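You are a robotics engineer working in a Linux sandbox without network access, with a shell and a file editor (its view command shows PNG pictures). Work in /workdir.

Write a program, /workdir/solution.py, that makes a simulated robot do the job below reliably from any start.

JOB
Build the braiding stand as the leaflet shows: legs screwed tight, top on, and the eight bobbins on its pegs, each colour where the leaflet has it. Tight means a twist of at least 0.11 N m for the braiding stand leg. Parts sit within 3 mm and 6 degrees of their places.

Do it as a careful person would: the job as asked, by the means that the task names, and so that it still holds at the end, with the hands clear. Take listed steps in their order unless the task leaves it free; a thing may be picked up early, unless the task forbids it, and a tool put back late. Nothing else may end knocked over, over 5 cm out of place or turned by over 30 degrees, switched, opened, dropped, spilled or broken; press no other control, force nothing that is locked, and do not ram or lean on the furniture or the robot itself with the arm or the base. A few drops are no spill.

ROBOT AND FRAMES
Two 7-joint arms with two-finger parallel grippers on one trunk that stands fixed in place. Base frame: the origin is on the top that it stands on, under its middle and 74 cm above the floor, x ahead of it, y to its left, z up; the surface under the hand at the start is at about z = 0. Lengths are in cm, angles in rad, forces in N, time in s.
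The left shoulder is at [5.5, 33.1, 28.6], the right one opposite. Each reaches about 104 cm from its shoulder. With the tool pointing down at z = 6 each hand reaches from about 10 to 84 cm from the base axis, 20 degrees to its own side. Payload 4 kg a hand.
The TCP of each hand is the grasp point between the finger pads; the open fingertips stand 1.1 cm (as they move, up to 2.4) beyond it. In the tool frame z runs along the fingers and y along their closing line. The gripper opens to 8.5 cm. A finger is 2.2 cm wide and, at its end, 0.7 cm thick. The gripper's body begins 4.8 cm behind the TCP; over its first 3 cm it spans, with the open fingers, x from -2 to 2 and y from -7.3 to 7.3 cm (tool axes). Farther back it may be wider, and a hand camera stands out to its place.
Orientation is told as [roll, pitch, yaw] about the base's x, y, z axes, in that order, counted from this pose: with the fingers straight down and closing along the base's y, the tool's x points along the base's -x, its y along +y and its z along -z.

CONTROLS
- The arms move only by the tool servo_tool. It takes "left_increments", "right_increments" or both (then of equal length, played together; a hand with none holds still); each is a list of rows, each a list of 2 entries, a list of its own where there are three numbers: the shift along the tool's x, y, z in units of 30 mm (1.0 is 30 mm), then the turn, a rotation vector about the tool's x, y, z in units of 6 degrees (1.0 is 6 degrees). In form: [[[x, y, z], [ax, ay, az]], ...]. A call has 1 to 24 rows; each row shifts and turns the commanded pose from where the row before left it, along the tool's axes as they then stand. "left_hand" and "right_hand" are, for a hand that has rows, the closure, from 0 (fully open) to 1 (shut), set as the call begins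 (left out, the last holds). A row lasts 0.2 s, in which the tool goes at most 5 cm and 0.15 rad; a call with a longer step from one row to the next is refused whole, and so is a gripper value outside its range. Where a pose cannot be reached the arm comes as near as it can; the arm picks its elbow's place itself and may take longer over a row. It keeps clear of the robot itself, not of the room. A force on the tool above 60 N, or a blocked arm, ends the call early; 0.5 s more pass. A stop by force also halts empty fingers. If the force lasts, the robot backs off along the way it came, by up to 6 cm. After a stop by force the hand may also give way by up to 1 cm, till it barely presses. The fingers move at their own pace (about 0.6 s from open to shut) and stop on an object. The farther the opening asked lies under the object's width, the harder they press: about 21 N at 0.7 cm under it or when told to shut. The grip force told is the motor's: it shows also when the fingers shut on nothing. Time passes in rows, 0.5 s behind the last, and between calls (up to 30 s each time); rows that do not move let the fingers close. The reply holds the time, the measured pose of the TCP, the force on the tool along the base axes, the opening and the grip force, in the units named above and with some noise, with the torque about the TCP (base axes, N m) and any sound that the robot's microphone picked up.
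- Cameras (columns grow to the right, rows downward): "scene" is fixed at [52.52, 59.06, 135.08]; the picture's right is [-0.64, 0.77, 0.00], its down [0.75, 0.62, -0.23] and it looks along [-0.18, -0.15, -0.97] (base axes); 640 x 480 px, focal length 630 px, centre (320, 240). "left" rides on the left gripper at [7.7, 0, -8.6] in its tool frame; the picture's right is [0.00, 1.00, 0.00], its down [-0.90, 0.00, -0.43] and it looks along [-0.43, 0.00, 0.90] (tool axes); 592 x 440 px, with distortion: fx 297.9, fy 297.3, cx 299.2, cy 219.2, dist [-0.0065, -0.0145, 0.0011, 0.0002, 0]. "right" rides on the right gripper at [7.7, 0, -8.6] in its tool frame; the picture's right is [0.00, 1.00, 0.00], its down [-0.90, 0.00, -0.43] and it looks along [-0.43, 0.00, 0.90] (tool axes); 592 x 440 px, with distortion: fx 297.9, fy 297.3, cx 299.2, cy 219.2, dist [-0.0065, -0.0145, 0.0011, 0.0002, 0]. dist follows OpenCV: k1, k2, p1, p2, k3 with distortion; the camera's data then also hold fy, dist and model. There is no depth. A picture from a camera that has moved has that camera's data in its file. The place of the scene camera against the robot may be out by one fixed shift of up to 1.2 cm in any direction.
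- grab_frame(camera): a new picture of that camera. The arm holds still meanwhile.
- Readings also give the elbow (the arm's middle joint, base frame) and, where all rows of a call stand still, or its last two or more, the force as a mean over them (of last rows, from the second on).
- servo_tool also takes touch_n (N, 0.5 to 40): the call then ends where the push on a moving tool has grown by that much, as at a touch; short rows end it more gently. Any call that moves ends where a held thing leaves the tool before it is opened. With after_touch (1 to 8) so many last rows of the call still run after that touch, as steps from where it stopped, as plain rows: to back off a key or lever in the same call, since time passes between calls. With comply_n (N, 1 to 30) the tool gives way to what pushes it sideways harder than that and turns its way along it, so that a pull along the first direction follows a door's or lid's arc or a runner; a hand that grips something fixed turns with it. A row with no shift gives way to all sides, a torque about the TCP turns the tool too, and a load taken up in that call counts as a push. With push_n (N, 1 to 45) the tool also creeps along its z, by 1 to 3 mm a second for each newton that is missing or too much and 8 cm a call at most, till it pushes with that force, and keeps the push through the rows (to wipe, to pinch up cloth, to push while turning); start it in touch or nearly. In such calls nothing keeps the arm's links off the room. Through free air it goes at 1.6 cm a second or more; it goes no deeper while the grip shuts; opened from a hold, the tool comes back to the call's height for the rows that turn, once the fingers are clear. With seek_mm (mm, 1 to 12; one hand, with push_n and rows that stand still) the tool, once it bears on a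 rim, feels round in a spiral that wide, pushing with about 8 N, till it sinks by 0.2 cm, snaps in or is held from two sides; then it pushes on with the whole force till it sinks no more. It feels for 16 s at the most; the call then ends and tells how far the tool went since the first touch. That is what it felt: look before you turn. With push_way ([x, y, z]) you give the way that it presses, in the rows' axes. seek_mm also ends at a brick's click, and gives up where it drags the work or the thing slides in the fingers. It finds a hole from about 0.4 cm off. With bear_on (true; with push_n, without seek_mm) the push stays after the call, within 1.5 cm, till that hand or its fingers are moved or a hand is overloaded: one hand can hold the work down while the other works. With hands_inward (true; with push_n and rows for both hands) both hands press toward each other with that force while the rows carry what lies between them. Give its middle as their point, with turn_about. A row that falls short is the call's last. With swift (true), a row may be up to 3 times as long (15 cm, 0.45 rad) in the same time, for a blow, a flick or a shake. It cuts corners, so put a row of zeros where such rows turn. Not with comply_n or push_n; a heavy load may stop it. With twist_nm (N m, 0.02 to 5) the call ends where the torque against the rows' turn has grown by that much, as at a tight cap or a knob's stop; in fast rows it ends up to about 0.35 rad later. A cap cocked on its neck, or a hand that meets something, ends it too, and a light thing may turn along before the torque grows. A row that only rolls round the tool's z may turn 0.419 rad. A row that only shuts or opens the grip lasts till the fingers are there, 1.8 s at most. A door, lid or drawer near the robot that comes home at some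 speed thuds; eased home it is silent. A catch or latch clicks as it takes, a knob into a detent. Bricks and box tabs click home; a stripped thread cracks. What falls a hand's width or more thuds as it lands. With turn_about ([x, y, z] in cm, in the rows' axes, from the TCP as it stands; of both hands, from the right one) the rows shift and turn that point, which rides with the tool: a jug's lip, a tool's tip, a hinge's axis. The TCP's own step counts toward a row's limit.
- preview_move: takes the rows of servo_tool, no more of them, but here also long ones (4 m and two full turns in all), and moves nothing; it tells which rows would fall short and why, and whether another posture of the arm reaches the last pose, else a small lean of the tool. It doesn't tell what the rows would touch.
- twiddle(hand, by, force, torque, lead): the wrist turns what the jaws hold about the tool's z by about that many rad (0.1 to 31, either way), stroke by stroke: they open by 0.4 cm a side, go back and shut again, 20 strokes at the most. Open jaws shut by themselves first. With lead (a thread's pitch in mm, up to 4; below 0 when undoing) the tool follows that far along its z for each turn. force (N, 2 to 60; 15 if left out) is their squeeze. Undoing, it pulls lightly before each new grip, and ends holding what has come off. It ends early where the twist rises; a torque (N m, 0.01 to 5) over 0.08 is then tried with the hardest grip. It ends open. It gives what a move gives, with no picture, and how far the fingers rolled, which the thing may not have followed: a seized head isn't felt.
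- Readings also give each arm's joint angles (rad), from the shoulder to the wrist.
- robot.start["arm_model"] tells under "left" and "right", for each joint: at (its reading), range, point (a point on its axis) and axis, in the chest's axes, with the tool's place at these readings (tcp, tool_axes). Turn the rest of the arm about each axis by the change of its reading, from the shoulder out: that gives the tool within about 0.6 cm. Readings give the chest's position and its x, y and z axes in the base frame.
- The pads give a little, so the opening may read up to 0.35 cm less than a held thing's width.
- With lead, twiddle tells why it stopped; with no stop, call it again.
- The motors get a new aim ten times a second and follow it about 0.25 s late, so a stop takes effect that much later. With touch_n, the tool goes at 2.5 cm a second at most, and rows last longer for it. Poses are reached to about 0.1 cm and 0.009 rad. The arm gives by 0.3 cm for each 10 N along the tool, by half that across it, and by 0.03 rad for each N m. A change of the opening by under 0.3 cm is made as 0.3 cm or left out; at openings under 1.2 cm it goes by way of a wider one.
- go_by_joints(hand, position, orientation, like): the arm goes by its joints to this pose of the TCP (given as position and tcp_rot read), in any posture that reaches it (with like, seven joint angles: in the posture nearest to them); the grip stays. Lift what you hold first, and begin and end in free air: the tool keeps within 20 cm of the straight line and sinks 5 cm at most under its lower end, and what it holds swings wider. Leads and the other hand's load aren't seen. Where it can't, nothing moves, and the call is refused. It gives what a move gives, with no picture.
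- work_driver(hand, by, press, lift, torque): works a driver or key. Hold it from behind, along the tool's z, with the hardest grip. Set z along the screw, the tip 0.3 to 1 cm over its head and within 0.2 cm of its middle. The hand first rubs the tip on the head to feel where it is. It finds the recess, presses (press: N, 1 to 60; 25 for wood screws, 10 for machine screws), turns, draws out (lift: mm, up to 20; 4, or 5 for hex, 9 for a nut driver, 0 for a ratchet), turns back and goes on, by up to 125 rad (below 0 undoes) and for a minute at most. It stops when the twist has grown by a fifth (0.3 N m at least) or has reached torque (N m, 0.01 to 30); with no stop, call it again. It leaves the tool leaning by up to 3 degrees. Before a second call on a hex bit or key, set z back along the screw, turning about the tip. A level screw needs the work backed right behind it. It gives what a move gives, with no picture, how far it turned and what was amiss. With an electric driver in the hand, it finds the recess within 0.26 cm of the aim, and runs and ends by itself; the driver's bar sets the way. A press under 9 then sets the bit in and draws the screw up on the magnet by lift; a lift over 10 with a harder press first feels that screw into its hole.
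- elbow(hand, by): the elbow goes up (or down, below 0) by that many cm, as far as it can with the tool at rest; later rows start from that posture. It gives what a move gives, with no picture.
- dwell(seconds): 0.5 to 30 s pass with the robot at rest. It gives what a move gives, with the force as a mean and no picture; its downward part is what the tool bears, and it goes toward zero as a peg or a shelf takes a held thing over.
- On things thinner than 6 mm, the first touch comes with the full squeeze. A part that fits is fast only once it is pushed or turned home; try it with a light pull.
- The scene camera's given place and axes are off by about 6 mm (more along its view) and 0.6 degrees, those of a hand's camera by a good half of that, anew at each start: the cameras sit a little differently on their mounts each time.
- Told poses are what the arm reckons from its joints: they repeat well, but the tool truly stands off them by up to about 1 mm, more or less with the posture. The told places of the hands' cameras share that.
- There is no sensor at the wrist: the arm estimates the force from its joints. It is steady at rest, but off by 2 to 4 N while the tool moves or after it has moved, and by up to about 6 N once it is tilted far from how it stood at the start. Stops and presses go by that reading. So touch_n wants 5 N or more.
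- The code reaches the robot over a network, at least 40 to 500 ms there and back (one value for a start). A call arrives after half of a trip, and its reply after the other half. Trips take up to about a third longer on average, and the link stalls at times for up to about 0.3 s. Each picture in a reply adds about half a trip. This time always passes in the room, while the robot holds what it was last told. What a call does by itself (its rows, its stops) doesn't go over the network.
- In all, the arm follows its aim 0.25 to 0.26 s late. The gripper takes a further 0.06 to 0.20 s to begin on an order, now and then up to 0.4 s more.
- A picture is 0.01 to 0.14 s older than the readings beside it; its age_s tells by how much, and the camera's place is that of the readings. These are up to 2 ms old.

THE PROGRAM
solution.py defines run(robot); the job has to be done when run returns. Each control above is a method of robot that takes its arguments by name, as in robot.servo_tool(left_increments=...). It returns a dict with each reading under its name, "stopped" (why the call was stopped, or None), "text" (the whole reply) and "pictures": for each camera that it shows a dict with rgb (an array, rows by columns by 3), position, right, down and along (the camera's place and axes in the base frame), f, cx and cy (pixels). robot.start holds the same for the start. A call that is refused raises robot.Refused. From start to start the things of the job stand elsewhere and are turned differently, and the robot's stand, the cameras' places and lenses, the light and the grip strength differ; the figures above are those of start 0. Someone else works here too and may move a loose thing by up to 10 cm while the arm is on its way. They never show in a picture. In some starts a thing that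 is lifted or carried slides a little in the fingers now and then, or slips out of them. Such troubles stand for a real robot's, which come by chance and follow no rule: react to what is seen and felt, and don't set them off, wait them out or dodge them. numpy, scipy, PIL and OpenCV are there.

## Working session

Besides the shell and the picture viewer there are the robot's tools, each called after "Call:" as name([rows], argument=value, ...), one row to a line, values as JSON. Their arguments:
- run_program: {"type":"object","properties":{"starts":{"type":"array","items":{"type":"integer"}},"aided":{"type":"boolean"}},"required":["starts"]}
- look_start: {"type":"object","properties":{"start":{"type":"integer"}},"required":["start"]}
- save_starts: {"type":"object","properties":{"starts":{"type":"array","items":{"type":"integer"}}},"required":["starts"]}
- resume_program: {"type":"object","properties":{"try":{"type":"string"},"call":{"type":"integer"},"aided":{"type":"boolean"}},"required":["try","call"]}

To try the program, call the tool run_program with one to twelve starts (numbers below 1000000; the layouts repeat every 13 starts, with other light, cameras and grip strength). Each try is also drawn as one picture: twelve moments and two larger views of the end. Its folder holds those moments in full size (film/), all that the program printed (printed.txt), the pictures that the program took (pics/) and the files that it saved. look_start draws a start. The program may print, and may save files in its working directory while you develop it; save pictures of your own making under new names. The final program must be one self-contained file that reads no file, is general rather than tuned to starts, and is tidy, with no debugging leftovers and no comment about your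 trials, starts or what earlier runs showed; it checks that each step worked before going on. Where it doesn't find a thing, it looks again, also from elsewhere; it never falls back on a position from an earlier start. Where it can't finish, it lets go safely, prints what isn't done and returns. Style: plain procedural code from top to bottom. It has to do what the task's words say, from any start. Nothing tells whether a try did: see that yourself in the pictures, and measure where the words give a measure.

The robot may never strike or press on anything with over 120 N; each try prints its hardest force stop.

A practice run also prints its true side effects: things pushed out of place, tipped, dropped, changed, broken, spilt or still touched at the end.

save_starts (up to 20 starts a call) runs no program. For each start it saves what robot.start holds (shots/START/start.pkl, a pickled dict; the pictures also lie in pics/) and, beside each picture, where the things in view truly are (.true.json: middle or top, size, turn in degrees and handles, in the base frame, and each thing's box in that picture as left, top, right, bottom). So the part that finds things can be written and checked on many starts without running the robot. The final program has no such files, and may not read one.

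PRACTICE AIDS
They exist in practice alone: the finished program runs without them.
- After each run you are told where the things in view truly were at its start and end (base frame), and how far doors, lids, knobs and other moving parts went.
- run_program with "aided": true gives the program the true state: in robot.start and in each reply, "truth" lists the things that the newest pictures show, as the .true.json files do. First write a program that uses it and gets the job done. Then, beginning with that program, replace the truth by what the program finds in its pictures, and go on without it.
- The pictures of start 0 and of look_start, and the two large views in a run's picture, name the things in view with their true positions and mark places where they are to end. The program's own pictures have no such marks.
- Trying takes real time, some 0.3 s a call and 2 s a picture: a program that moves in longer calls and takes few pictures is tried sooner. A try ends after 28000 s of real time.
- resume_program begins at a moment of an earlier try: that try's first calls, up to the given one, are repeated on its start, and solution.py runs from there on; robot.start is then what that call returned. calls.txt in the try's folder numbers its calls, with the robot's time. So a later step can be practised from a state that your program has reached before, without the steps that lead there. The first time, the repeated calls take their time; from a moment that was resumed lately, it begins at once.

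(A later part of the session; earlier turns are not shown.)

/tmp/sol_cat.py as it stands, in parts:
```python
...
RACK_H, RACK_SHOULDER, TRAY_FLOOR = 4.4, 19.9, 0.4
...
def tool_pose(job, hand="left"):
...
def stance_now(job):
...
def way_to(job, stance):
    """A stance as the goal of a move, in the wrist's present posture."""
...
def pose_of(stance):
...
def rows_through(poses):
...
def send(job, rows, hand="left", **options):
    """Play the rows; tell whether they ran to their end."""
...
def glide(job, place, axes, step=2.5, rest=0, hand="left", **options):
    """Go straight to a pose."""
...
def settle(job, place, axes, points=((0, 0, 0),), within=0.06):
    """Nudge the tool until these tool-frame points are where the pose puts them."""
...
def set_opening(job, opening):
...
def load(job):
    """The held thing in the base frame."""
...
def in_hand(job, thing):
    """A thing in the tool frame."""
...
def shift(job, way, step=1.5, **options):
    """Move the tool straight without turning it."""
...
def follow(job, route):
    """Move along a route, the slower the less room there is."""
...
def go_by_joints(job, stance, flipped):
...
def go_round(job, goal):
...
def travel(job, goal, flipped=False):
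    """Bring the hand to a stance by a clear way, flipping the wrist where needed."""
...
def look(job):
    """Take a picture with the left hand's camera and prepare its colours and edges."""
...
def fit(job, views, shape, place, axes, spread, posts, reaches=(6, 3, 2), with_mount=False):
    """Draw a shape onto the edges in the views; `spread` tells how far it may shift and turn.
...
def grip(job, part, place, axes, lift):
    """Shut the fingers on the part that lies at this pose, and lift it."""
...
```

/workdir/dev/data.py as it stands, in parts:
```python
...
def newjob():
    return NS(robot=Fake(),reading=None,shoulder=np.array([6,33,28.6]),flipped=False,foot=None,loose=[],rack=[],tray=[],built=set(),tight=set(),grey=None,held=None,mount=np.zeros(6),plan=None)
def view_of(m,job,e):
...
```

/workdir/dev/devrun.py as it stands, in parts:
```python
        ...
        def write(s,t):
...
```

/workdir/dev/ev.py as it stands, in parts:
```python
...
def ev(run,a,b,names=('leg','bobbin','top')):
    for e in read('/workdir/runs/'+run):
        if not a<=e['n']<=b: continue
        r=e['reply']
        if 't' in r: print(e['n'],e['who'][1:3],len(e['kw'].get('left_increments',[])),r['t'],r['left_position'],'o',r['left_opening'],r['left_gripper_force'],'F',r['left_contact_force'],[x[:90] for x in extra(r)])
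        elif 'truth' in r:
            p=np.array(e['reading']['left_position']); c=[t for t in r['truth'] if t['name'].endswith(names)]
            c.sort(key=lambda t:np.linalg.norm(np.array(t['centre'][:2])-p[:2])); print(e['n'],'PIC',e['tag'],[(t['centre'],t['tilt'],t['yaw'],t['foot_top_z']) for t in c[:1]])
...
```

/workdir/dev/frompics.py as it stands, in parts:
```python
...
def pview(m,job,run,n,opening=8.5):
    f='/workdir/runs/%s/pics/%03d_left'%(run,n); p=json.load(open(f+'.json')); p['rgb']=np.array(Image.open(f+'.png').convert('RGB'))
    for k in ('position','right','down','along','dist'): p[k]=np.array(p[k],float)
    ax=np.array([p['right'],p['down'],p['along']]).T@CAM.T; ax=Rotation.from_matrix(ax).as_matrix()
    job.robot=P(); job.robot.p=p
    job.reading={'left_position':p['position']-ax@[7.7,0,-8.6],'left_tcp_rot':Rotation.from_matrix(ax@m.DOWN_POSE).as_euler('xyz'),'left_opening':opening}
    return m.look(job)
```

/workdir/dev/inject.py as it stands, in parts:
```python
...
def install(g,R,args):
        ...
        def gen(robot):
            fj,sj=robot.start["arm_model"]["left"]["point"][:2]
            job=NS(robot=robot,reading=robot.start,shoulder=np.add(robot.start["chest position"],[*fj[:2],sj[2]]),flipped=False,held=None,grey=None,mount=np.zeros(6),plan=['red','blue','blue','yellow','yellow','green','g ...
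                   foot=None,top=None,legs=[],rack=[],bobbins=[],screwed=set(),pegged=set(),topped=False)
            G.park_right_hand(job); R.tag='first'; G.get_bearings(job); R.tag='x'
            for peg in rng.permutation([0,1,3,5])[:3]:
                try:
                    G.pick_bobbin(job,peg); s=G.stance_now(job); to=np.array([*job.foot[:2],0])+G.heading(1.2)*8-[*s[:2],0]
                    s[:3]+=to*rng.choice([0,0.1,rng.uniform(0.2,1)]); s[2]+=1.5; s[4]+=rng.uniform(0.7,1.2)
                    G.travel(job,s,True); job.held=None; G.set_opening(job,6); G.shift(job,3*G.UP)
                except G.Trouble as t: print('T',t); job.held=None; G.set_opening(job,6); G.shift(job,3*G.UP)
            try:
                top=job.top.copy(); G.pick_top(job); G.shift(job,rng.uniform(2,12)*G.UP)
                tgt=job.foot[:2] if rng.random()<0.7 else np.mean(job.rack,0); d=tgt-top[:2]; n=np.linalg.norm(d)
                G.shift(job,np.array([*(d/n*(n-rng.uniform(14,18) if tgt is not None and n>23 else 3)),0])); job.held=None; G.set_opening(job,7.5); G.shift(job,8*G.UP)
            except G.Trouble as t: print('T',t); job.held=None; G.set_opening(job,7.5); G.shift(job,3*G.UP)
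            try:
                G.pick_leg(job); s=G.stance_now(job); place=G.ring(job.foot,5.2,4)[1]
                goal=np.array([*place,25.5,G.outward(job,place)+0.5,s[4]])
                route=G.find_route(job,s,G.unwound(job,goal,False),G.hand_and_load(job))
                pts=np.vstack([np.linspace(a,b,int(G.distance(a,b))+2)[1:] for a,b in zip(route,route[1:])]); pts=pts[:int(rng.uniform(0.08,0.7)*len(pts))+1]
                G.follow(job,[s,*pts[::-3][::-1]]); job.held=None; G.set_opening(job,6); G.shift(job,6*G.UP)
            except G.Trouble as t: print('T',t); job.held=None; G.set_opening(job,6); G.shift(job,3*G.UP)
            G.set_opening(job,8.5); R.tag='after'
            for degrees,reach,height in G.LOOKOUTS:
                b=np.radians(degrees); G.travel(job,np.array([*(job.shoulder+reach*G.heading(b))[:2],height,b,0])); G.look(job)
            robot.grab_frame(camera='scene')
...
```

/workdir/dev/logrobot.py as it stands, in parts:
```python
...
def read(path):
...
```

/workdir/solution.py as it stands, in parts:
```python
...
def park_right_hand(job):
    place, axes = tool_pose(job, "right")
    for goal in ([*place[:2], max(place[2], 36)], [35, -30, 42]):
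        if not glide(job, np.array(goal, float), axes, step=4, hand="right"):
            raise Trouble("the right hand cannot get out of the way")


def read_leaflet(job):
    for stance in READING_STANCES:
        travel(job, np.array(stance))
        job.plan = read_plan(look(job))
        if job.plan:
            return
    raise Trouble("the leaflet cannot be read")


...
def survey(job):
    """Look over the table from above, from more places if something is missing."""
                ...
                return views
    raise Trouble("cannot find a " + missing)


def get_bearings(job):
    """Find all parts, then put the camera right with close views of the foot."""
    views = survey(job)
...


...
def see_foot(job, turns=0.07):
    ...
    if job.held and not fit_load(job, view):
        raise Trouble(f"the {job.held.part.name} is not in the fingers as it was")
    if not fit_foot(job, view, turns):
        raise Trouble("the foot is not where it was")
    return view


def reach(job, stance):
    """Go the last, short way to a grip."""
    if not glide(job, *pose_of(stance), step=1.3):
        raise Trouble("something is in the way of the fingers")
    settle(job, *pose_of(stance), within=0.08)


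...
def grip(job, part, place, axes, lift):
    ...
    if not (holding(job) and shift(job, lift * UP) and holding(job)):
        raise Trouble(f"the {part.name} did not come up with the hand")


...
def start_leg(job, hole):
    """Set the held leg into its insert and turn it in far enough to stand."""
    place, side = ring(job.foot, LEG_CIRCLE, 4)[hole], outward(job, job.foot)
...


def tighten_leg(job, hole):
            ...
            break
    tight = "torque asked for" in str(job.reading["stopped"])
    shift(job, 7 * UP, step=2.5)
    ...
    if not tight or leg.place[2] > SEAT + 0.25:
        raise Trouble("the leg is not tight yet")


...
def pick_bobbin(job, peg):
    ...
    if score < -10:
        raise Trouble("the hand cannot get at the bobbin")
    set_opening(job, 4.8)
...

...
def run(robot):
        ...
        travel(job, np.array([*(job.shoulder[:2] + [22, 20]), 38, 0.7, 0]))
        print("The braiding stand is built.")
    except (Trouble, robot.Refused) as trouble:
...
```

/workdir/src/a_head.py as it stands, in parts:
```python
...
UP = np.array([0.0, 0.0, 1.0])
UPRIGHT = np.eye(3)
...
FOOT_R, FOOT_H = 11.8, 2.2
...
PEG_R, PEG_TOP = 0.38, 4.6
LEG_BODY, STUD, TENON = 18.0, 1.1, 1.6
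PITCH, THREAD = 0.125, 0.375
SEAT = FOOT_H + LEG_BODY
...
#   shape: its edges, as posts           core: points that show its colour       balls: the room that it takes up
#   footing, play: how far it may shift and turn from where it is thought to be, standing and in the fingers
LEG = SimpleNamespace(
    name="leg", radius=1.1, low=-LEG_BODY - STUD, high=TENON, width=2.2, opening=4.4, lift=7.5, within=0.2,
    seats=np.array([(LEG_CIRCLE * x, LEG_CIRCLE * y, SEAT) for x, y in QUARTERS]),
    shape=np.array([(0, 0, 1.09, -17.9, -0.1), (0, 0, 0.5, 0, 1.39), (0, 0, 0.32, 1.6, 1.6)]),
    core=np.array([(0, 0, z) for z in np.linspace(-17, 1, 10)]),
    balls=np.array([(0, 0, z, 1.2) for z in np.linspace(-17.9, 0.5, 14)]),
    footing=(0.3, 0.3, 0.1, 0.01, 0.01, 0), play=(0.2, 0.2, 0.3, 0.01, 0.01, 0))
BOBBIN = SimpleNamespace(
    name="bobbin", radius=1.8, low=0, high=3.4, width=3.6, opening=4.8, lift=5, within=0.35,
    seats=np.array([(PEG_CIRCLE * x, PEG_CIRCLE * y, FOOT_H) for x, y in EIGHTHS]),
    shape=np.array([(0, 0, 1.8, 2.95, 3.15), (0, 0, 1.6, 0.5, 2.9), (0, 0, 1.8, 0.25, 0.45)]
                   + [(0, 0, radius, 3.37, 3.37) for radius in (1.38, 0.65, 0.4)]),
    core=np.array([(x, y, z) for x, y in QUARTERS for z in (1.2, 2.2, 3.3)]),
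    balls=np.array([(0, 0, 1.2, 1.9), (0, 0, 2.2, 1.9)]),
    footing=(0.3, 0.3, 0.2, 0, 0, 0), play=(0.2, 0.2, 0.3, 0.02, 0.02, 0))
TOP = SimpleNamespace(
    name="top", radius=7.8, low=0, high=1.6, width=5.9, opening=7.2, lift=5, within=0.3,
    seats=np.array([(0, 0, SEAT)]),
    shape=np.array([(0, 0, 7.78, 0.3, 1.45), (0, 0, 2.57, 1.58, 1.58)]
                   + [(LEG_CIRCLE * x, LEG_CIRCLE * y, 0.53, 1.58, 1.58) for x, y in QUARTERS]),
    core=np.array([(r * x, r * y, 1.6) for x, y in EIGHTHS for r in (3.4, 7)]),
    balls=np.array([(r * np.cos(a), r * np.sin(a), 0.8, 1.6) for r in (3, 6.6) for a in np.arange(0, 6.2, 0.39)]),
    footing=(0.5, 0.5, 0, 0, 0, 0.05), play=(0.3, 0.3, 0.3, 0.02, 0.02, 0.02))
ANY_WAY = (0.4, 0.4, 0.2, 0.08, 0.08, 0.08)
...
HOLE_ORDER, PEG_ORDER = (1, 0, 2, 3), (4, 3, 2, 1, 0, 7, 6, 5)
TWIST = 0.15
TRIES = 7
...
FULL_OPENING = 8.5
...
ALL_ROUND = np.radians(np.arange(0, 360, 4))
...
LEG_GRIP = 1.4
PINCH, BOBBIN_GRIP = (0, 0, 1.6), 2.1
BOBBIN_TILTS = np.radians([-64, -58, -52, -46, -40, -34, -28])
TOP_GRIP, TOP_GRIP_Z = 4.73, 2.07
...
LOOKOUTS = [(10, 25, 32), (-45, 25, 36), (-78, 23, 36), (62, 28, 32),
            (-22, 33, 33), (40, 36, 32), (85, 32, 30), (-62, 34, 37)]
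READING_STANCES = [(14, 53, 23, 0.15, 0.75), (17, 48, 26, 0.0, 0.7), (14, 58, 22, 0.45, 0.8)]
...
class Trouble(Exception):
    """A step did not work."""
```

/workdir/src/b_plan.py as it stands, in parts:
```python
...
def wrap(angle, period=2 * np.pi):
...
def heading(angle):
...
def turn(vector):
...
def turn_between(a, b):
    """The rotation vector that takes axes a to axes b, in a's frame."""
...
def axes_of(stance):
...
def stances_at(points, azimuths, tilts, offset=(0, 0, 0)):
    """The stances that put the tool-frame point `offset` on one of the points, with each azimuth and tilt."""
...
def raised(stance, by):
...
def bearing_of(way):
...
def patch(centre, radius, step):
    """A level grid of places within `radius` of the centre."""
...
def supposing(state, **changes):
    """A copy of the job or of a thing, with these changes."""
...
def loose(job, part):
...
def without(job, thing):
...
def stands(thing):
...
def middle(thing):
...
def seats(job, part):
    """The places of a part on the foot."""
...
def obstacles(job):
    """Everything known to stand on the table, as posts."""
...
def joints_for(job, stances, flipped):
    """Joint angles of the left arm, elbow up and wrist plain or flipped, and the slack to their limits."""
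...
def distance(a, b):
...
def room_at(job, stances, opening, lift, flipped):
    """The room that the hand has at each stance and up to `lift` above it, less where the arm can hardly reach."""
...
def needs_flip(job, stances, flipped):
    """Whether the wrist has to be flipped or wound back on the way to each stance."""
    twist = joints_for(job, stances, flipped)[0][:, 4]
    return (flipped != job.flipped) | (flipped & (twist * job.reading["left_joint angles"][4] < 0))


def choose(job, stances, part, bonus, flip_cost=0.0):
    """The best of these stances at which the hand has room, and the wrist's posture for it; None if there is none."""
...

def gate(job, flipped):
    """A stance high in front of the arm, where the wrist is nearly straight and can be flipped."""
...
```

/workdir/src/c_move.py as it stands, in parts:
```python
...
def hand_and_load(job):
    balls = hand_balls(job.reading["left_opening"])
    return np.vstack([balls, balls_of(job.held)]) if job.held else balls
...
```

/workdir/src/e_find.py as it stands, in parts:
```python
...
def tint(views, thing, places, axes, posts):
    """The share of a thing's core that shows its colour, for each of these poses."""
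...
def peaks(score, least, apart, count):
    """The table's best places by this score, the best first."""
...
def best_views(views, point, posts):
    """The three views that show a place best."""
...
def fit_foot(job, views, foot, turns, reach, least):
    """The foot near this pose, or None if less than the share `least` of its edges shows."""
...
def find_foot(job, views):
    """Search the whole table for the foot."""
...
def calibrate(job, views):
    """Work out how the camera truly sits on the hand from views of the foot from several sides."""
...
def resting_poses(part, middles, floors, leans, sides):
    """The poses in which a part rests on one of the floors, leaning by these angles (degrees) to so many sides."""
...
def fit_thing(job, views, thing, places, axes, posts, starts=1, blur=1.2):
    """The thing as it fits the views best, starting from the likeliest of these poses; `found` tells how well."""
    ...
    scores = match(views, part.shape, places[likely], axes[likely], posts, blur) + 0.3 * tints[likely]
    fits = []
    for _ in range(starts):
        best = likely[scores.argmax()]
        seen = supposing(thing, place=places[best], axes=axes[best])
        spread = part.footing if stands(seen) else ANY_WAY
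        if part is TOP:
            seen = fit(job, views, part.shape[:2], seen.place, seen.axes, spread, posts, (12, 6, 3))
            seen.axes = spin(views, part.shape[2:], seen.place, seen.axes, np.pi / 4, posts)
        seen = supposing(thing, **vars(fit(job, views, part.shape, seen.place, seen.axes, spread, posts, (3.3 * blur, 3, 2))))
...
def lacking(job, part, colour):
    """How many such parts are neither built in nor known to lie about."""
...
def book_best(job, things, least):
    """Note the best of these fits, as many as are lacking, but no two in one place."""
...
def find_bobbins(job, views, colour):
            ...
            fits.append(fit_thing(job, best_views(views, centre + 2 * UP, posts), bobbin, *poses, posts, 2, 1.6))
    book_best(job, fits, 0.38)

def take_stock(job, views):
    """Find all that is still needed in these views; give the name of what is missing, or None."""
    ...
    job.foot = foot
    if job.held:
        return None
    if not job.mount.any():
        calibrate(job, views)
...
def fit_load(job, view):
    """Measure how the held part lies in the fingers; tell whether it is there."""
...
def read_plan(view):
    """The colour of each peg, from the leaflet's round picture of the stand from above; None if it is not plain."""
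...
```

View /workdir/v/a.png

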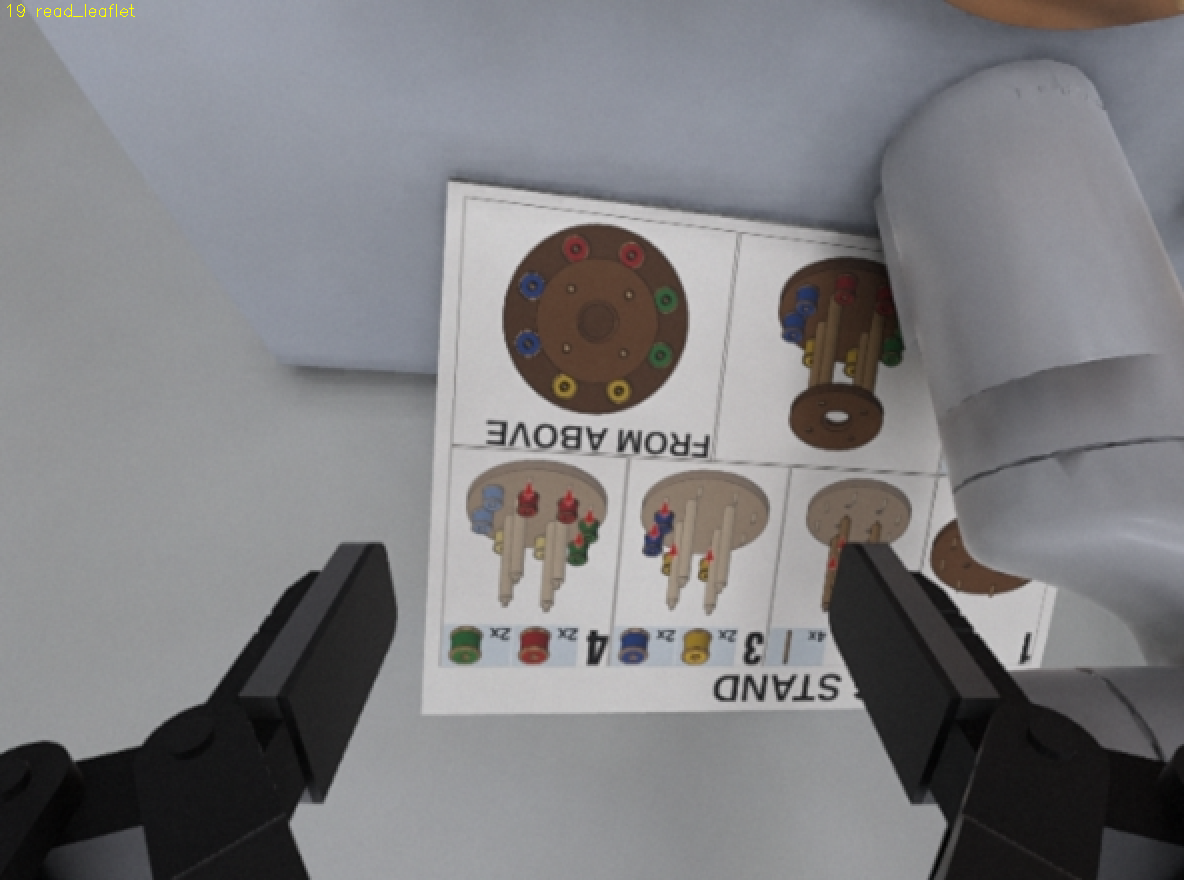

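```bash
cd /workdir && cat > src/f_steps.py <<'E'
# ---------------------------------------------------------------- getting ready

def outward(job, place):
    return bearing_of(place - job.shoulder)


def park_right_hand(job):
    place, axes = tool_pose(job, "right")
    for goal in ([*place[:2], max(place[2], 36)], [35, -30, 42]):
        if not glide(job, np.array(goal, float), axes, step=4, hand="right"):
            raise Trouble("the right hand cannot get out of the way")


def survey(job, aside=0.0):
    """Look over the table from above, and from more places if something is missing."""
    views = []
    set_opening(job, FULL_OPENING)
    for degrees, away, height in LOOKOUTS:
        bearing = np.radians(degrees) + aside
        travel(job, np.array([*(job.shoulder + away * heading(bearing))[:2], height, bearing, 0]))
        views.append(look(job))
        if len(views) in (4, 6, 8):
            missing = take_stock(job, views)
            if missing is None:
                return views
    raise Trouble("cannot find a " + missing)


def get_bearings(job):
    """Find all parts, then put the camera right with close views of the foot."""
    views = survey(job)
    job.tray = [bobbin.place for bobbin in loose(job, BOBBIN)]
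    for side, tilt, back in ((-1.2, 0.0, 14), (0, 0.35, 15), (1.2, 0.0, 14)):
        stances = stances_at(job.foot.place + FOOT_H * UP, outward(job, job.foot.place) + side, tilt, (-3, 0, back))
        if room_at(job, stances, FULL_OPENING, 0, False)[0] > 0.3:
            travel(job, stances[0])
            views.append(look(job))
    calibrate(job, views)


def read_leaflet(job):
    for stance in READING_STANCES:
        travel(job, np.array(stance))
        plan = read_plan(look(job))
        if plan:
            job.plan = plan
            return
    raise Trouble("the leaflet cannot be read")


def roomy_place(job):
    """Where the foot should stand, a little farther from the arm if need be, for the hand to get at its rear pegs."""
    others = [thing for thing in job.loose if thing.part is not LEG]

    def worth(way):
        then = supposing(job, foot=supposing(job.foot, place=job.foot.place + way), loose=others,
                         built={("leg", hole) for hole in HOLE_ORDER})
        room = min(peg_room(then, peg_stances(then, peg, BOBBIN_TILTS[1:5])).max() for peg in (3, 4))
        apart = [[np.linalg.norm((thing.place - foot.place)[:2]) for thing in others] for foot in (job.foot, then.foot)]
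        wanted = [FOOT_R + (8.3 if thing.part is TOP else 5) for thing in others]
        crowding = (np.minimum(wanted, apart[0]) - apart[1]).max(initial=0)
        return min(room, 0.6) - 0.03 * np.linalg.norm(way) - 0.2 * crowding

    ways = [length * job.foot.axes @ heading(side) for length in (0, 2, 3.5) for side in (np.pi / 8, -np.pi / 8)]
    return job.foot.place + max(ways, key=worth)


def draw_foot(job, goal):
    """Slide the foot to this place by the peg that points there."""
    way = goal - job.foot.place
    print("pull", way.round(2))  # dev
    if np.linalg.norm(way) < 1:
        return
    peg = (seats(job, BOBBIN) @ way).argmax()
    set_opening(job, 3)
    travel(job, np.array([*seats(job, BOBBIN)[peg, :2], PEG_TOP + 4.7, bearing_of(way), 0]))
    see_foot(job)
    reach(job, np.array([*seats(job, BOBBIN)[peg, :2], PEG_TOP + 0.7, bearing_of(way), 0]))
    set_opening(job, 0)
    shift(job, way, step=0.6, rest=1)
    set_opening(job, 3)
    shift(job, 6 * UP, step=2.5)
    job.foot.place = goal - 0.4 * way / np.linalg.norm(way)
    see_foot(job, 0.2)


# ---------------------------------------------------------------- picking and placing

def see_foot(job, turns=0.07):
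    """Measure the foot anew from where the hand is, and the load too."""
    view = look(job)
    if job.held and not fit_load(job, view):
        raise Trouble(f"the {job.held.part.name} is not in the fingers as it was")
    foot = fit_foot(job, [view], job.foot, turns, 10, 0.3)
    job.foot = foot or find_foot(job, [view]) or job.foot
    if foot is None:
        raise Trouble("the foot is not where it was")
    return view


def reach(job, stance):
    """Go the last, short way to a grip."""
    if not glide(job, *pose_of(stance), step=1.3):
        raise Trouble("something is in the way of the fingers")
    settle(job, *pose_of(stance), within=0.08)


def holding(job):
    return job.held is not None and job.reading["left_opening"] > job.held.part.width - 0.5


def grips_across(thing, point, tilts, offset):
    """The stances that grip a round thing across at this point, so that it is upright at one of these tilts."""
    axis = thing.axes[:, 2]
    stances = stances_at(point, ALL_ROUND if stands(thing) else bearing_of(axis) + np.array([0, np.pi]), tilts)
    stances[:, 4] += np.arctan2(heading(stances[:, 3]) @ axis, axis[2]) * (not stands(thing))
    stances[:, :3] -= axes_of(stances) @ offset
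    return stances


def upright_tilt(job):
    """The tilt of the tool at which its load is upright."""
    return np.arctan2(-job.held.axes[0, 2], -job.held.axes[2, 2])


def take(job, thing, stance, flipped):
    """Grip a loose thing at this stance, put right by a close look, and lift it."""
    part, rest = thing.part, without(job, thing)
    set_opening(job, part.opening)
    travel(job, raised(stance, part.lift), flipped)
    seen = fit_thing(job, [look(job)], thing, patch(thing.place, 0.8, 0.12), thing.axes, obstacles(rest))
    if seen.found < 0.36:
        raise Trouble(f"the {part.name} is not where it was")
    change = seen.axes @ thing.axes.T
    place = seen.place + change @ (stance[:3] - thing.place)
    stance = np.array([*place, stance[3] + turn_between(UPRIGHT, change)[2], stance[4]])
    settle(job, *pose_of(raised(stance, part.lift)), within=0.2)
    reach(job, stance)
    job.loose = rest.loose
    set_opening(job, part.width - 0.8)
    if abs(job.reading["left_opening"] - part.width) > 0.5:
        raise Trouble(f"the fingers did not close on the {part.name}")
    job.held = supposing(in_hand(job, seen), home=seen, home_stance=stance, home_flipped=flipped)
    if not (shift(job, part.lift * UP) and holding(job)):
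        raise Trouble(f"the {part.name} did not come up with the hand")


def release(job, opening, lift):
    job.held = None
    set_opening(job, opening)
    shift(job, lift * UP, step=1.3)


def set_down(job, stance, flipped):
    """Lower the load at this stance till it touches, and let it go."""
    part = job.held.part
    travel(job, raised(stance, part.lift), flipped)
    settle(job, *pose_of(raised(stance, part.lift)))
    shift(job, -(part.lift + 0.6) * UP, step=0.5, touch_n=9)
    release(job, part.opening, part.lift)


def put_back(job):
    """Set the load down where it was taken from."""
    stance = stances_at(job.held.home.place, *job.held.home_stance[3:], job.held.place)[0]
    set_down(job, stance, job.held.home_flipped)


def line_up(job, spot):
    """Measure foot and load anew, and bring the load's lower end upright to this spot in the foot's frame."""
    see_foot(job)
    thing = load(job)
    fix = np.cross(thing.axes[:, 2], UP) * (0.5 if thing.part is BOBBIN else 1)
    if thing.part is TOP:
        fix = fix + wrap(bearing_of(job.foot.axes[:, 0]) - bearing_of(thing.axes[:, 0]), np.pi / 2) * UP
    end, axes = job.held.place + thing.part.low * job.held.axes[:, 2], turn(fix) @ tool_pose(job)[1]
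    settle(job, job.foot.place + job.foot.axes @ spot - axes @ end, axes, [end], within=0.04)


def insert(job, seat, mouth, depth, enough, force):
    """Lower the load onto its seat, by `depth` from the height of the `mouth`; `enough` of that shows that it is in."""
    part = job.held.part
    spot = part.seats[seat] * [1, 1, 0] + mouth * UP
    line_up(job, spot + 0.7 * UP)
    for miss in range(6):
        line_up(job, spot + 0.5 * UP + 0.12 * (miss > 1) * heading(1.7 * miss))
        shift(job, -(depth + 0.7) * UP, step=0.4, touch_n=force)
        if not holding(job):
            raise Trouble(f"the {part.name} slipped out")
        sunk = mouth - load(job).place[2] - part.low
        print("sunk", round(sunk, 2), "of", depth, job.reading["left_contact_force"], bool(job.reading["stopped"]))  # dev
        if sunk > enough:
            return
        shift(job, (sunk + 0.8) * UP, step=0.6)
    raise Trouble(f"the {part.name} does not go in")


def check_seat(job, part, seat, colour, turns=0.07):
    """Look whether a part that was let go sits where it belongs, and note it as built in if it does."""
    job.built.discard((part.name, seat))
    then = supposing(job, built=job.built | {(part.name, seat)})
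    view = see_foot(then, turns)
    job.foot = then.foot
    place = seats(job, part)[seat]
    seen = fit(job, [view], part.shape, place, job.foot.axes, part.sitting, obstacles(job), (8, 4, 3, 2))
    shown = tint([view], supposing(seen, part=part, colour=colour), seen.place[None], seen.axes[None], obstacles(job))[0]
    print("seat", part.name, round(seen.found, 2), round(seen.sight), round(shown, 2), (seen.place - place).round(2), np.degrees(seen.axes[:2, 2]).round(1))  # dev
    if seen.found < 0.3 or shown < 0.35 or np.linalg.norm(seen.place - place) > part.within:
        raise Trouble(f"the {part.name} does not sit where it belongs")
    job.built = then.built


# ---------------------------------------------------------------- the legs

def leg_grip(job, leg):
    """The best grip on a leg just under its shoulder; a fallen one is taken aslant from that end."""
    point = leg.place - LEG_GRIP * leg.axes[:, 2]
    if stands(leg):
        stances = grips_across(leg, point, np.radians([0, 5, 10, 15, 20]), (0, 0, 0))
        roll = joints_for(job, stances, False)[0][:, 6]
        return choose(without(job, leg), stances, LEG, 0.03 * point[0] - 0.2 * abs(roll) - 1.5 * stances[:, 4], 9)
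    tilts = np.radians([22, 26, 30, 34, -42, -48, -54, -60, -66])
    stances = grips_across(leg, point + 0.35 * UP, tilts, (0, 0, 1.45))
    return choose(without(job, leg), stances, LEG, 9 - np.repeat(abs(tilts), 2))


def pick_leg(job):
    options = [(*leg_grip(job, leg), leg) for leg in loose(job, LEG)]
    score, stance, flipped, leg = max(options, key=lambda option: option[0], default=(-99, None, None, None))
    if score < -20:
        raise Trouble("the hand cannot get at a leg")
    if stands(leg) and shift(job, max(30 - tool_pose(job)[0][2], 0) * UP, step=4):
        go_by_joints(job, raised(stance, 11.5), flipped)
    take(job, leg, stance, flipped)


def start_leg(job, hole):
    """Set the held leg into its insert and turn it in far enough to stand."""
    seat = seats(job, LEG)[hole]
    azimuths = outward(job, seat) + 0.5 + wrap(ALL_ROUND)
    sweep = [stances_at(seat, azimuths - by, upright_tilt(job), job.held.place) for by in (0, 0.5, 1)]
    score, stance, flipped = choose(job, np.array(sweep), LEG, -0.3 * abs(wrap(ALL_ROUND)), 2)
    if score < -20:
        raise Trouble("the hand cannot get the leg to its insert")
    travel(job, raised(stance, 5), flipped)
    insert(job, hole, FOOT_H, STUD - THREAD, 0.4, 6)
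    (tool, axes), place = tool_pose(job), load(job).place
    poses = [(place + turn(-by * UP) @ (tool - place) - 0.03 * by * UP, turn(-by * UP) @ axes) for by in np.linspace(0, 1, 9)]
    send(job, rows_through(poses))
    job.held = None
    job.built.add(("leg", hole))
    set_opening(job, 3.4)


def tighten_leg(job, hole):
    """Turn a standing leg in from above till it takes the twist, rolling the wrist back after each go."""
    seat = seats(job, LEG)[hole]
    stance = np.array([*seat[:2], SEAT - 1.1, outward(job, seat), 0])
    if job.flipped or distance(stance_now(job), way_to(job, stance)) > 16:
        set_opening(job, LEG.opening)
        shift(job, 5 * UP)
        travel(job, raised(stance, 7))
    reach(job, stance)
    for _ in range(5):
        job.reading = job.robot.twiddle(hand="left", by=22, torque=TWIST, force=25, lead=10 * PITCH)
        print("twiddle", job.reading["text"].split("\n")[-3:], job.reading["left_position"], job.reading["left_joint angles"])  # dev
        tight = "torque asked for" in str(job.reading["stopped"])
        set_opening(job, 3.4)
        follow(job, [stance_now(job), way_to(job, stance)])
        if tight:
            break
    shift(job, 7 * UP, step=2.5)
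    check_seat(job, LEG, hole, "wood", 0.35)
    if not tight:
        raise Trouble("the leg is not tight yet")


def mount_leg(job, hole):
    if ("leg", hole) not in job.built:
        if job.held is None:
            pick_leg(job)
        start_leg(job, hole)
    tighten_leg(job, hole)


# ---------------------------------------------------------------- the bobbins

def peg_stances(job, peg, tilts):
    return stances_at(seats(job, BOBBIN)[peg] + BOBBIN_GRIP * UP, ALL_ROUND, tilts, PINCH)


def peg_room(job, stances):
    return room_at(job, stances, 4.2, 4, True)


def merits(job, stances, room):
    """How good these stances for a bobbin are, and their joint angles."""
    joints, slack = joints_for(job, stances, True)
    return np.interp(room, [-0.5, 0, 0.2, 0.5, 0.9], [-50, -3, -1, 0, 0.5]) + slack.clip(max=0.3), joints


def plan_bobbin(job, bobbin, peg, flip_cost=0.0):
    """The best stance to take a standing bobbin such that the same tilt gets it onto this peg, and its score."""
    ends = peg_stances(job, peg, BOBBIN_TILTS)
    starts = grips_across(bobbin, bobbin.place + BOBBIN_GRIP * UP, BOBBIN_TILTS, PINCH)
    if not stands(bobbin):
        return -99, None
    end_merit, end_joints = merits(job, ends, peg_room(without(job, bobbin), ends))
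    start_merit, start_joints = merits(job, starts, room_at(without(job, bobbin), starts, BOBBIN.opening, 4, True))
    end_merit = 1.5 * end_merit - 0.3 * abs(ends[:, 4] + 0.75) - flip_cost * needs_flip(job, ends, True)
    scores = end_merit[:, None] + start_merit - 0.05 * abs(end_joints[:, None] - start_joints).sum(2)
    scores -= 100 * (ends[:, 4, None] != starts[:, 4]) + 3 * (end_joints[:, 4, None] * start_joints[:, 4] < 0)
    return scores.max(), starts[scores.max(0).argmax()]


def stray_grip(job, bobbin):
    """Any grip on a bobbin that lies or stands awkwardly: across it if possible, else by its ends."""
    point, tilts = middle(bobbin) + 0.4 * UP, np.radians(np.arange(-82, 21, 6))
    other_way = supposing(bobbin, place=bobbin.place + BOBBIN.high * bobbin.axes[:, 2], axes=bobbin.axes * [1, -1, -1])
    by_ends = stances_at(point, bearing_of(bobbin.axes[:, 2]) + np.array([-1, 1]) * np.pi / 2, [-0.6, -0.3, 0, 0.3], PINCH)
    options = [(*choose(without(job, bobbin), by_ends, BOBBIN, -3), bobbin)]
    for thing in (bobbin, other_way):
        stances = grips_across(thing, point, tilts, PINCH)
        bonus = -abs(np.repeat(tilts, len(stances) // len(tilts)) + 0.8)
        options.append((*choose(without(job, bobbin), stances, BOBBIN, bonus), thing))
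    return max(options, key=lambda option: option[0])


def pick_bobbin(job, peg):
    """Take a bobbin of this peg's colour: a stray one first, else the one that leaves the easier task for later."""
    pair = [bobbin for bobbin in loose(job, BOBBIN) if bobbin.colour == job.plan[peg]]
    later = [k for k in PEG_ORDER if job.plan[k] == job.plan[peg] and k != peg and ("bobbin", k) not in job.built]
    options = []
    for bobbin in pair:
        score, stance = plan_bobbin(job, bobbin, peg, 0.3)
        flipped, thing = True, bobbin
        if score < -10:
            score, stance, flipped, thing = stray_grip(job, bobbin)
            score -= 4
        outlook = sum(max(plan_bobbin(job, other, k)[0], -8) for other in pair if other is not bobbin for k in later)
        stray = not stands(bobbin) or bobbin.place[2] > 1.2
        options.append((score + outlook + 20 * stray, stance, flipped, bobbin, thing))
    score, stance, flipped, bobbin, thing = max(options, key=lambda option: option[0])
    print("plan", peg, bobbin.colour, round(score, 2), stance.round(2), flipped)  # dev
    if score < -40:
        raise Trouble("the hand cannot get at the bobbin")
    job.loose = [*without(job, bobbin).loose, thing]
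    take(job, thing, stance, flipped)


def set_aside(job):
    """Set the held bobbin down on a free place of the tray, as nearly upright as the hand can."""
    free = [place + 1.9 * UP for place in job.tray
            if all(np.linalg.norm((place - middle(thing))[:2]) > 4.5 for thing in job.loose)]
    leans = np.radians([0, 9, 18])
    stances = stances_at(free or job.held.home.place, ALL_ROUND, np.clip(upright_tilt(job) + leans, -1.2, 0.3), middle(job.held))
    score, stance, flipped = choose(job, stances, BOBBIN, -3 * abs(stances[:, 4] - upright_tilt(job)), 3)
    if score < -20:
        raise Trouble("there is no place to set the bobbin down")
    set_down(job, stance, flipped)


def mount_bobbin(job, peg):
    if ("bobbin", peg) in job.built:
        return
    if job.held is None:
        pick_bobbin(job, peg)
    stances = stances_at(seats(job, BOBBIN)[peg], ALL_ROUND, upright_tilt(job), job.held.place)
    merit, joints = merits(job, stances, peg_room(job, stances))
    if merit.max() < -10 or abs(job.held.axes[1, 2]) > 0.3 or not -1.2 < upright_tilt(job) < 0.3:
        set_aside(job)
        raise Trouble("the bobbin needs another grip")
    merit = 1.5 * merit - 0.3 * needs_flip(job, stances, True) - 0.05 * abs(joints - job.reading["left_joint angles"]).sum(1)
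    print("peg", peg, stances[merit.argmax()].round(2), peg_room(job, stances)[merit.argmax()].round(2))  # dev
    travel(job, raised(stances[merit.argmax()], 4), True)
    insert(job, peg, PEG_TOP, PEG_TOP - FOOT_H, 1.2, 9)
    release(job, 4.2, 4.5)
    check_seat(job, BOBBIN, peg, job.plan[peg])


# ---------------------------------------------------------------- the top

def pick_top(job):
    """Take the top by its wall, with one finger in the middle hole and the closing line level."""
    top = loose(job, TOP)[0]
    normal, stances, bonus = top.axes[:, 2], [], []
    for angle in np.radians(np.arange(0, 360, 5)):
        spoke = top.axes @ heading(angle)
        for azimuth in bearing_of(spoke) + np.array([-1, 1]) * np.pi / 2:
            if abs(spoke[2]) < 0.04:
                stances.append([*(top.place + TOP_GRIP * spoke + TOP_GRIP_Z * normal), azimuth, np.arcsin(normal @ heading(azimuth))])
                bonus.append(-abs(wrap(angle, np.pi / 2)) - 5 * abs(spoke[2]))
    roll = joints_for(job, np.array(stances), False)[0][:, 6]
    score, stance, flipped = choose(without(job, top), np.array(stances), TOP, bonus - 0.15 * abs(roll), postures=[False])
    if score < -20:
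        raise Trouble("the hand cannot get at the top")
    take(job, top, stance, flipped)


def mount_top(job, seat):
    if ("top", seat) in job.built:
        return
    if job.held is None:
        pick_top(job)
    azimuths = bearing_of(job.foot.axes[:, 0]) + bearing_of(job.held.axes[:, 0]) + np.arange(4) * np.pi / 2
    stances = stances_at(seats(job, TOP)[seat] + 3.8 * UP, azimuths, upright_tilt(job), job.held.place)
    joints, slack = joints_for(job, stances, False)
    stance = stances[(5 * slack.clip(max=0.3) - 0.15 * abs(joints[:, 6])).argmax()]
    rise = np.array([stance_now(job)] * 2)
    rise[1, 2] = max(rise[1, 2], stance[2])
    if room_at(job, np.linspace(*rise, 9), TOP.width, 0, job.flipped).min() > 0:
        go_round(job, rise[1])
    travel(job, stance)
    insert(job, seat, SEAT + TENON, TENON, 1.2, 12)
    release(job, TOP.opening, 8)
    check_seat(job, TOP, seat, "wood")


# ---------------------------------------------------------------- the job

def regroup(job, troubles):
    """After a step went wrong: get clear, put a troublesome load back, and see how things stand now."""
    if not holding(job):
        job.held = None
        set_opening(job, job.reading["left_opening"] + 1.2)
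    shift(job, 3 * UP)
    if troubles > 3 and shift(job, max(36 - tool_pose(job)[0][2], 0) * UP, step=3):
        go_by_joints(job, gate(job, job.flipped), job.flipped)
    if job.held and troubles > 2:
        put_back(job)
    if not job.held:
        survey(job, 0.13 * np.sin(2.4 * (troubles - 1)))


def attempt(job, step, *details):
    """Do a step, and try again if it goes wrong."""
    for troubles in range(TRIES):
        try:
            print("==", step.__name__, details, job.reading["t"], flush=True)  # dev
            if troubles:
                regroup(job, troubles)
            return step(job, *details)
        except (Trouble, job.robot.Refused) as trouble:
            print(f"Trouble in {step.__name__}: {trouble}")
    raise Trouble(step.__name__ + " keeps failing")


def withdraw(job):
    """Put back what is still held and take the hand away from the work."""
    if holding(job):
        put_back(job)
    travel(job, np.array([*(job.shoulder[:2] + [22, 20]), 38, 0.7, 0]))


def run(robot):
    first_joint, second_joint = robot.start["arm_model"]["left"]["point"][:2]
    job = SimpleNamespace(
        robot=robot, reading=robot.start, flipped=False, held=None, grey=None, mount=np.zeros(6),
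        shoulder=np.add(robot.start["chest position"], [*first_joint[:2], second_joint[2]]),
        plan=[None] * 8, foot=None, loose=[], built=set(), rack=[], tray=[])
    to_do = [(mount_leg, hole) for hole in HOLE_ORDER] + [(mount_bobbin, peg) for peg in PEG_ORDER] + [(mount_top, 0)]
    try:
        park_right_hand(job)
        attempt(job, get_bearings)
        attempt(job, read_leaflet)
        attempt(job, draw_foot, roomy_place(job))
        while to_do:
            attempt(job, *to_do[0])
            to_do.pop(0)
        print("The braiding stand is built.")
    except (Trouble, robot.Refused) as trouble:
        print(f"Gave up, since {trouble}. Not done:", ", ".join(f"{step.__name__} {seat}" for step, seat in to_do))
    try:
        withdraw(job)
    except (Trouble, robot.Refused) as trouble:
        print("The hand could not be withdrawn:", trouble)
E
python - <<'E'
import re
p='/workdir/src/b_plan.py'; s=open(p).read()
a=s.index('def choose'); b=s.index('def gate')
s=s[:a]+'''def choose(job, stances, part, bonus, flip_cost=0.0, postures=(False, True)):
    """The best of these stances for the hand: its score (-99 if none has room), itself and the wrist's posture.

    Several lists of stances stand for moves, from the first list through the others."""
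    moves, options = stances.reshape(-1, *stances.shape[-2:]), []
    for flipped in postures:
        room = np.min([room_at(job, some, part.opening, part.lift, flipped) for some in moves], axis=0)
        twists = np.array([joints_for(job, some, flipped)[0][:, [4, 6]] for some in moves])
        scores = room.clip(max=0.8) + bonus - flip_cost * needs_flip(job, moves[0], flipped)
        scores[(room < -0.15) | (np.ptp(twists, axis=0).max(1) > 2)] = -99
        options.append((scores.max(), moves[0, scores.argmax()], flipped))
    print("choose", [(round(o[0], 2), o[1].round(2).tolist(), o[2]) for o in options])  # dev
    return max(options, key=lambda option: option[0])


'''+s[b:]
open(p,'w').write(s)
p='/workdir/src/a_head.py'; s=open(p).read()
s=s.replace("#   footing, play: how far it may shift and turn from where it is thought to be, standing and in the fingers","#   footing, play, sitting: how far it may shift and turn from where it is thought to be, when it stands loose,\n#   is in the fingers or is on its seat")
s=s.replace("play=(0.2, 0.2, 0.3, 0.01, 0.01, 0))","play=(0.2, 0.2, 0.3, 0.01, 0.01, 0), sitting=(0.02, 0.02, 0.5, 0, 0, 0))")
s=s.replace("play=(0.2, 0.2, 0.3, 0.02, 0.02, 0))","play=(0.2, 0.2, 0.3, 0.02, 0.02, 0), sitting=(0.1, 0.1, 0.3, 0, 0, 0))")
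s=s.replace("play=(0.3, 0.3, 0.3, 0.02, 0.02, 0.02))","play=(0.3, 0.3, 0.3, 0.02, 0.02, 0.02), sitting=(0.1, 0.1, 0.3, 0.02, 0.02, 0.02))")
s=s.replace("lift=7.5, within=0.2,","lift=7.5, within=0.25,")
open(p,'w').write(s)
p='/workdir/src/e_find.py'; s=open(p).read()
s=s.replace("    if job.held:\n        return None\n","")
open(p,'w').write(s)
E
sed -i "s/plan=None)/plan=[None]*8)/" dev/data.py; python dev/build.py dev; cd dev;  OMP_NUM_THREADS=1 python t_stock.py first 019_start500
```

```text
1386 lines
unused: ['_run']
twice: set()
foot 0.81 303 0.9 [27.46 38.61 -0.26] 2.7
calibrate 0.77 [-0.071  0.232 -0.236 -0.002  0.005 -0.007]
leg wood [0.72] 331 [ 9.88 19.82 11.19] [ 0. -0.  1.]
leg wood [0.62] 184 [ 8.23 13.62 11.15] [ 0. -0.  1.]
leg wood [0.59] 242 [14.42 11.99 11.14] [ 0. -0.  1.]
leg wood [0.63] 260 [16.09 18.23 11.13] [ 0.   -0.01  1.  ]
leg wood [0.32] 250 [15.76 15.93 11.1 ] [-0. -0.  1.]
leg wood [0.19] 269 [16.5  13.75 11.2 ] [-0.02  0.    1.  ]
leg wood [0.27] 142 [-3.67 65.39 11.16] [-0. -0.  1.]
leg wood [0.66] 155 [ 8.26 13.61 11.15] [-0. -0.  1.]
leg wood [0.58] 242 [14.41 12.   11.14] [ 0. -0.  1.]
leg wood [0.63] 260 [16.09 18.23 11.12] [ 0.   -0.01  1.  ]
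leg wood [0.32] 251 [15.76 15.93 11.07] [-0. -0.  1.]
leg wood [0.29] 141 [-3.65 65.42 11.17] [ 0. -0.  1.]
leg wood [0.58] 242 [14.41 12.   11.14] [ 0. -0.  1.]
leg wood [0.62] 260 [16.09 18.23 11.12] [ 0. -0.  1.]
leg wood [0.32] 251 [15.76 15.93 11.04] [-0. -0.  1.]
leg wood [0.27] 143 [-3.64 65.4  11.16] [ 0. -0.  1.]
leg wood [0.62] 219 [14.44 11.99 11.14] [ 0. -0.  1.]
leg wood [0.28] 141 [-3.65 65.41 11.17] [ 0. -0.  1.]
top wood [0.88, 0.87, 0.87] 538 [31.9  13.69  0.8 ] [0. 0. 1.]
bobbin yellow [0.68, 0.45] 313 [23.18 65.5   2.16] [0. 0. 1.]
bobbin yellow [0.65, 0.42] 290 [10.66 57.6   2.09] [0. 0. 1.]
bobbin blue [0.75, 0.44] 339 [30.44 59.59  2.13] [0. 0. 1.]
bobbin blue [0.78, 0.46] 300 [16.58 64.84  2.08] [0. 0. 1.]
bobbin red [0.82, 0.47] 333 [23.86 58.91  2.16] [0. 0. 1.]
bobbin red [0.81, 0.44] 322 [17.26 58.25  2.13] [0. 0. 1.]
bobbin green [0.8, 0.46] 355 [29.78 66.17  2.11] [0. 0. 1.]
bobbin green [0.8, 0.44] 263 [10.   64.17  2.08] [0. 0. 1.]
stock [] [('lw', [9.9, 19.8, 11.2], 1.0), ('lw', [8.3, 13.6, 11.1], 1.0), ('lw', [16.1, 18.2, 11.1], 1.0), ('lw', [14.4, 12.0, 11.1], 1.0), ('tw', [31.9, 13.7, 0.8], 1.0), ('by', [23.2, 65.5, 2.2], 1.0), ('by', [10.7, 57.6, 2.1], 1.0), ('bb', [16.6, 64.8, 2.1], 1.0), ('bb', [30.4, 59.6, 2.1], 1.0), ('br', [23.9, 58.9, 2.2], 1.0), ('br', [17.3, 58.3, 2.1], 1.0), ('bg', [29.8, 66.2, 2.1], 1.0), ('bg', [10.0, 64.2, 2.1], 1.0)]
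calibrate 0.76 [ 0.009  0.321 -0.131 -0.001  0.004 -0.002]
019_start500 None t=44.1 foot 0.10 -0.0 | top x1 0.14 q>=0.88 | leg x4 0.16 q>=0.62 | bobbin x8 0.21 q>=0.65
```

```bash
cd /workdir/dev; OMP_NUM_THREADS=1 python -m cProfile -o /tmp/p.out t_stock.py first 019_start501 | tail -1; python -c "
import pstats; pstats.Stats('/tmp/p.out').sort_stats('cumtime').print_stats('sol_cat',22)" | tail -28
```

```text
019_start501 None t=37.1 foot 0.20 -0.4 | [top d=0.36 tilt 0/0 q=0.88] | leg x4 0.30 q>=0.64 | bobbin x8 0.25 q>=0.67
   List reduced from 2438 to 57 due to restriction <'sol_cat'>
   List reduced from 57 to 22 due to restriction <22>

   ncalls  tottime  percall  cumtime  percall filename:lineno(function)
        1    0.000    0.000   37.110   37.110 /tmp/sol_cat.py:838(take_stock)
       31    0.025    0.001   29.988    0.967 /tmp/sol_cat.py:730(fit_thing)
        4    0.004    0.001   29.900    7.475 /tmp/sol_cat.py:825(find_bobbins)
     1667   13.813    0.008   29.739    0.018 /tmp/sol_cat.py:532(hidden)
      673    2.236    0.003   29.639    0.044 /tmp/sol_cat.py:549(outline)
       36    0.281    0.008   28.911    0.803 /tmp/sol_cat.py:575(match)
      115    0.017    0.000    6.297    0.055 /tmp/sol_cat.py:625(share)
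        1    0.001    0.001    3.819    3.819 /tmp/sol_cat.py:782(find_top)
        1    0.004    0.004    2.826    2.826 /tmp/sol_cat.py:794(find_standing_legs)
     1688    2.134    0.001    2.683    0.002 /tmp/sol_cat.py:515(project)
       48    0.258    0.005    2.018    0.042 /tmp/sol_cat.py:587(fit)
       72    0.012    0.000    1.136    0.016 /tmp/sol_cat.py:635(tint)
        2    0.000    0.000    0.738    0.369 /tmp/sol_cat.py:711(calibrate)
     1988    0.020    0.000    0.566    0.000 /tmp/sol_cat.py:526(sample)
        1    0.001    0.001    0.553    0.553 /tmp/sol_cat.py:1(<module>)
        7    0.241    0.034    0.532    0.076 /tmp/sol_cat.py:480(look)
     5064    0.197    0.000    0.380    0.000 /tmp/sol_cat.py:517(<genexpr>)
        2    0.000    0.000    0.206    0.103 /tmp/sol_cat.py:841(<genexpr>)
        1    0.001    0.001    0.206    0.206 /tmp/sol_cat.py:700(find_foot)
     7289    0.045    0.000    0.115    0.000 /tmp/sol_cat.py:108(heading)
        1    0.000    0.000    0.108    0.108 /tmp/sol_cat.py:688(fit_foot)
        4    0.000    0.000    0.094    0.024 /tmp/sol_cat.py:670(spin)
```

```bash
cd /workdir && python - <<'E'
p='/workdir/src/e_find.py'; s=open(p).read()
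old=s[s.index("    fits = []\n    for centre in peaks(score, 0.15, 3.2, 4):"):s.index("    book_best(job, fits, 0.38)")]
new='''    fits = []
    for leans, step, starts in (([0], 0.3, 1), ([22, 90], 0.5, 3)):
        for centre in peaks(score, 0.15, 3.2, 4):
            sure = [middle(seen) for seen in fits if seen.found > 0.55]
            if len(sure) < lacking(job, BOBBIN, colour) and all(np.linalg.norm((at - centre)[:2]) > 2.5 for at in sure):
                poses = resting_poses(BOBBIN, patch(centre, 1.6, step), (TRAY_FLOOR / 2, FOOT_H - 0.1), leans, 16)
                fits.append(fit_thing(job, best_views(views, centre + 2 * UP, posts), bobbin, *poses, posts, starts, 1.6))
'''
s=s.replace(old,new).replace("[:2500]","[:1200]")
open(p,'w').write(s)
E
cd dev; export OMP_NUM_THREADS=1 OPENBLAS_NUM_THREADS=1; (python t_stock.py after 019_start50{0,1,2,3,4,5} > /tmp/o1 2>&1 &) ; python t_stock.py after 019_start5{06,07,08,09,10,11} > /tmp/o2 2>&1; sleep 20; cat /tmp/o1 /tmp/o2
```

```text
Still running in the background as job /tmp/bash_jobs.1000/9f0b619d0bf7 (pid 5296).
```

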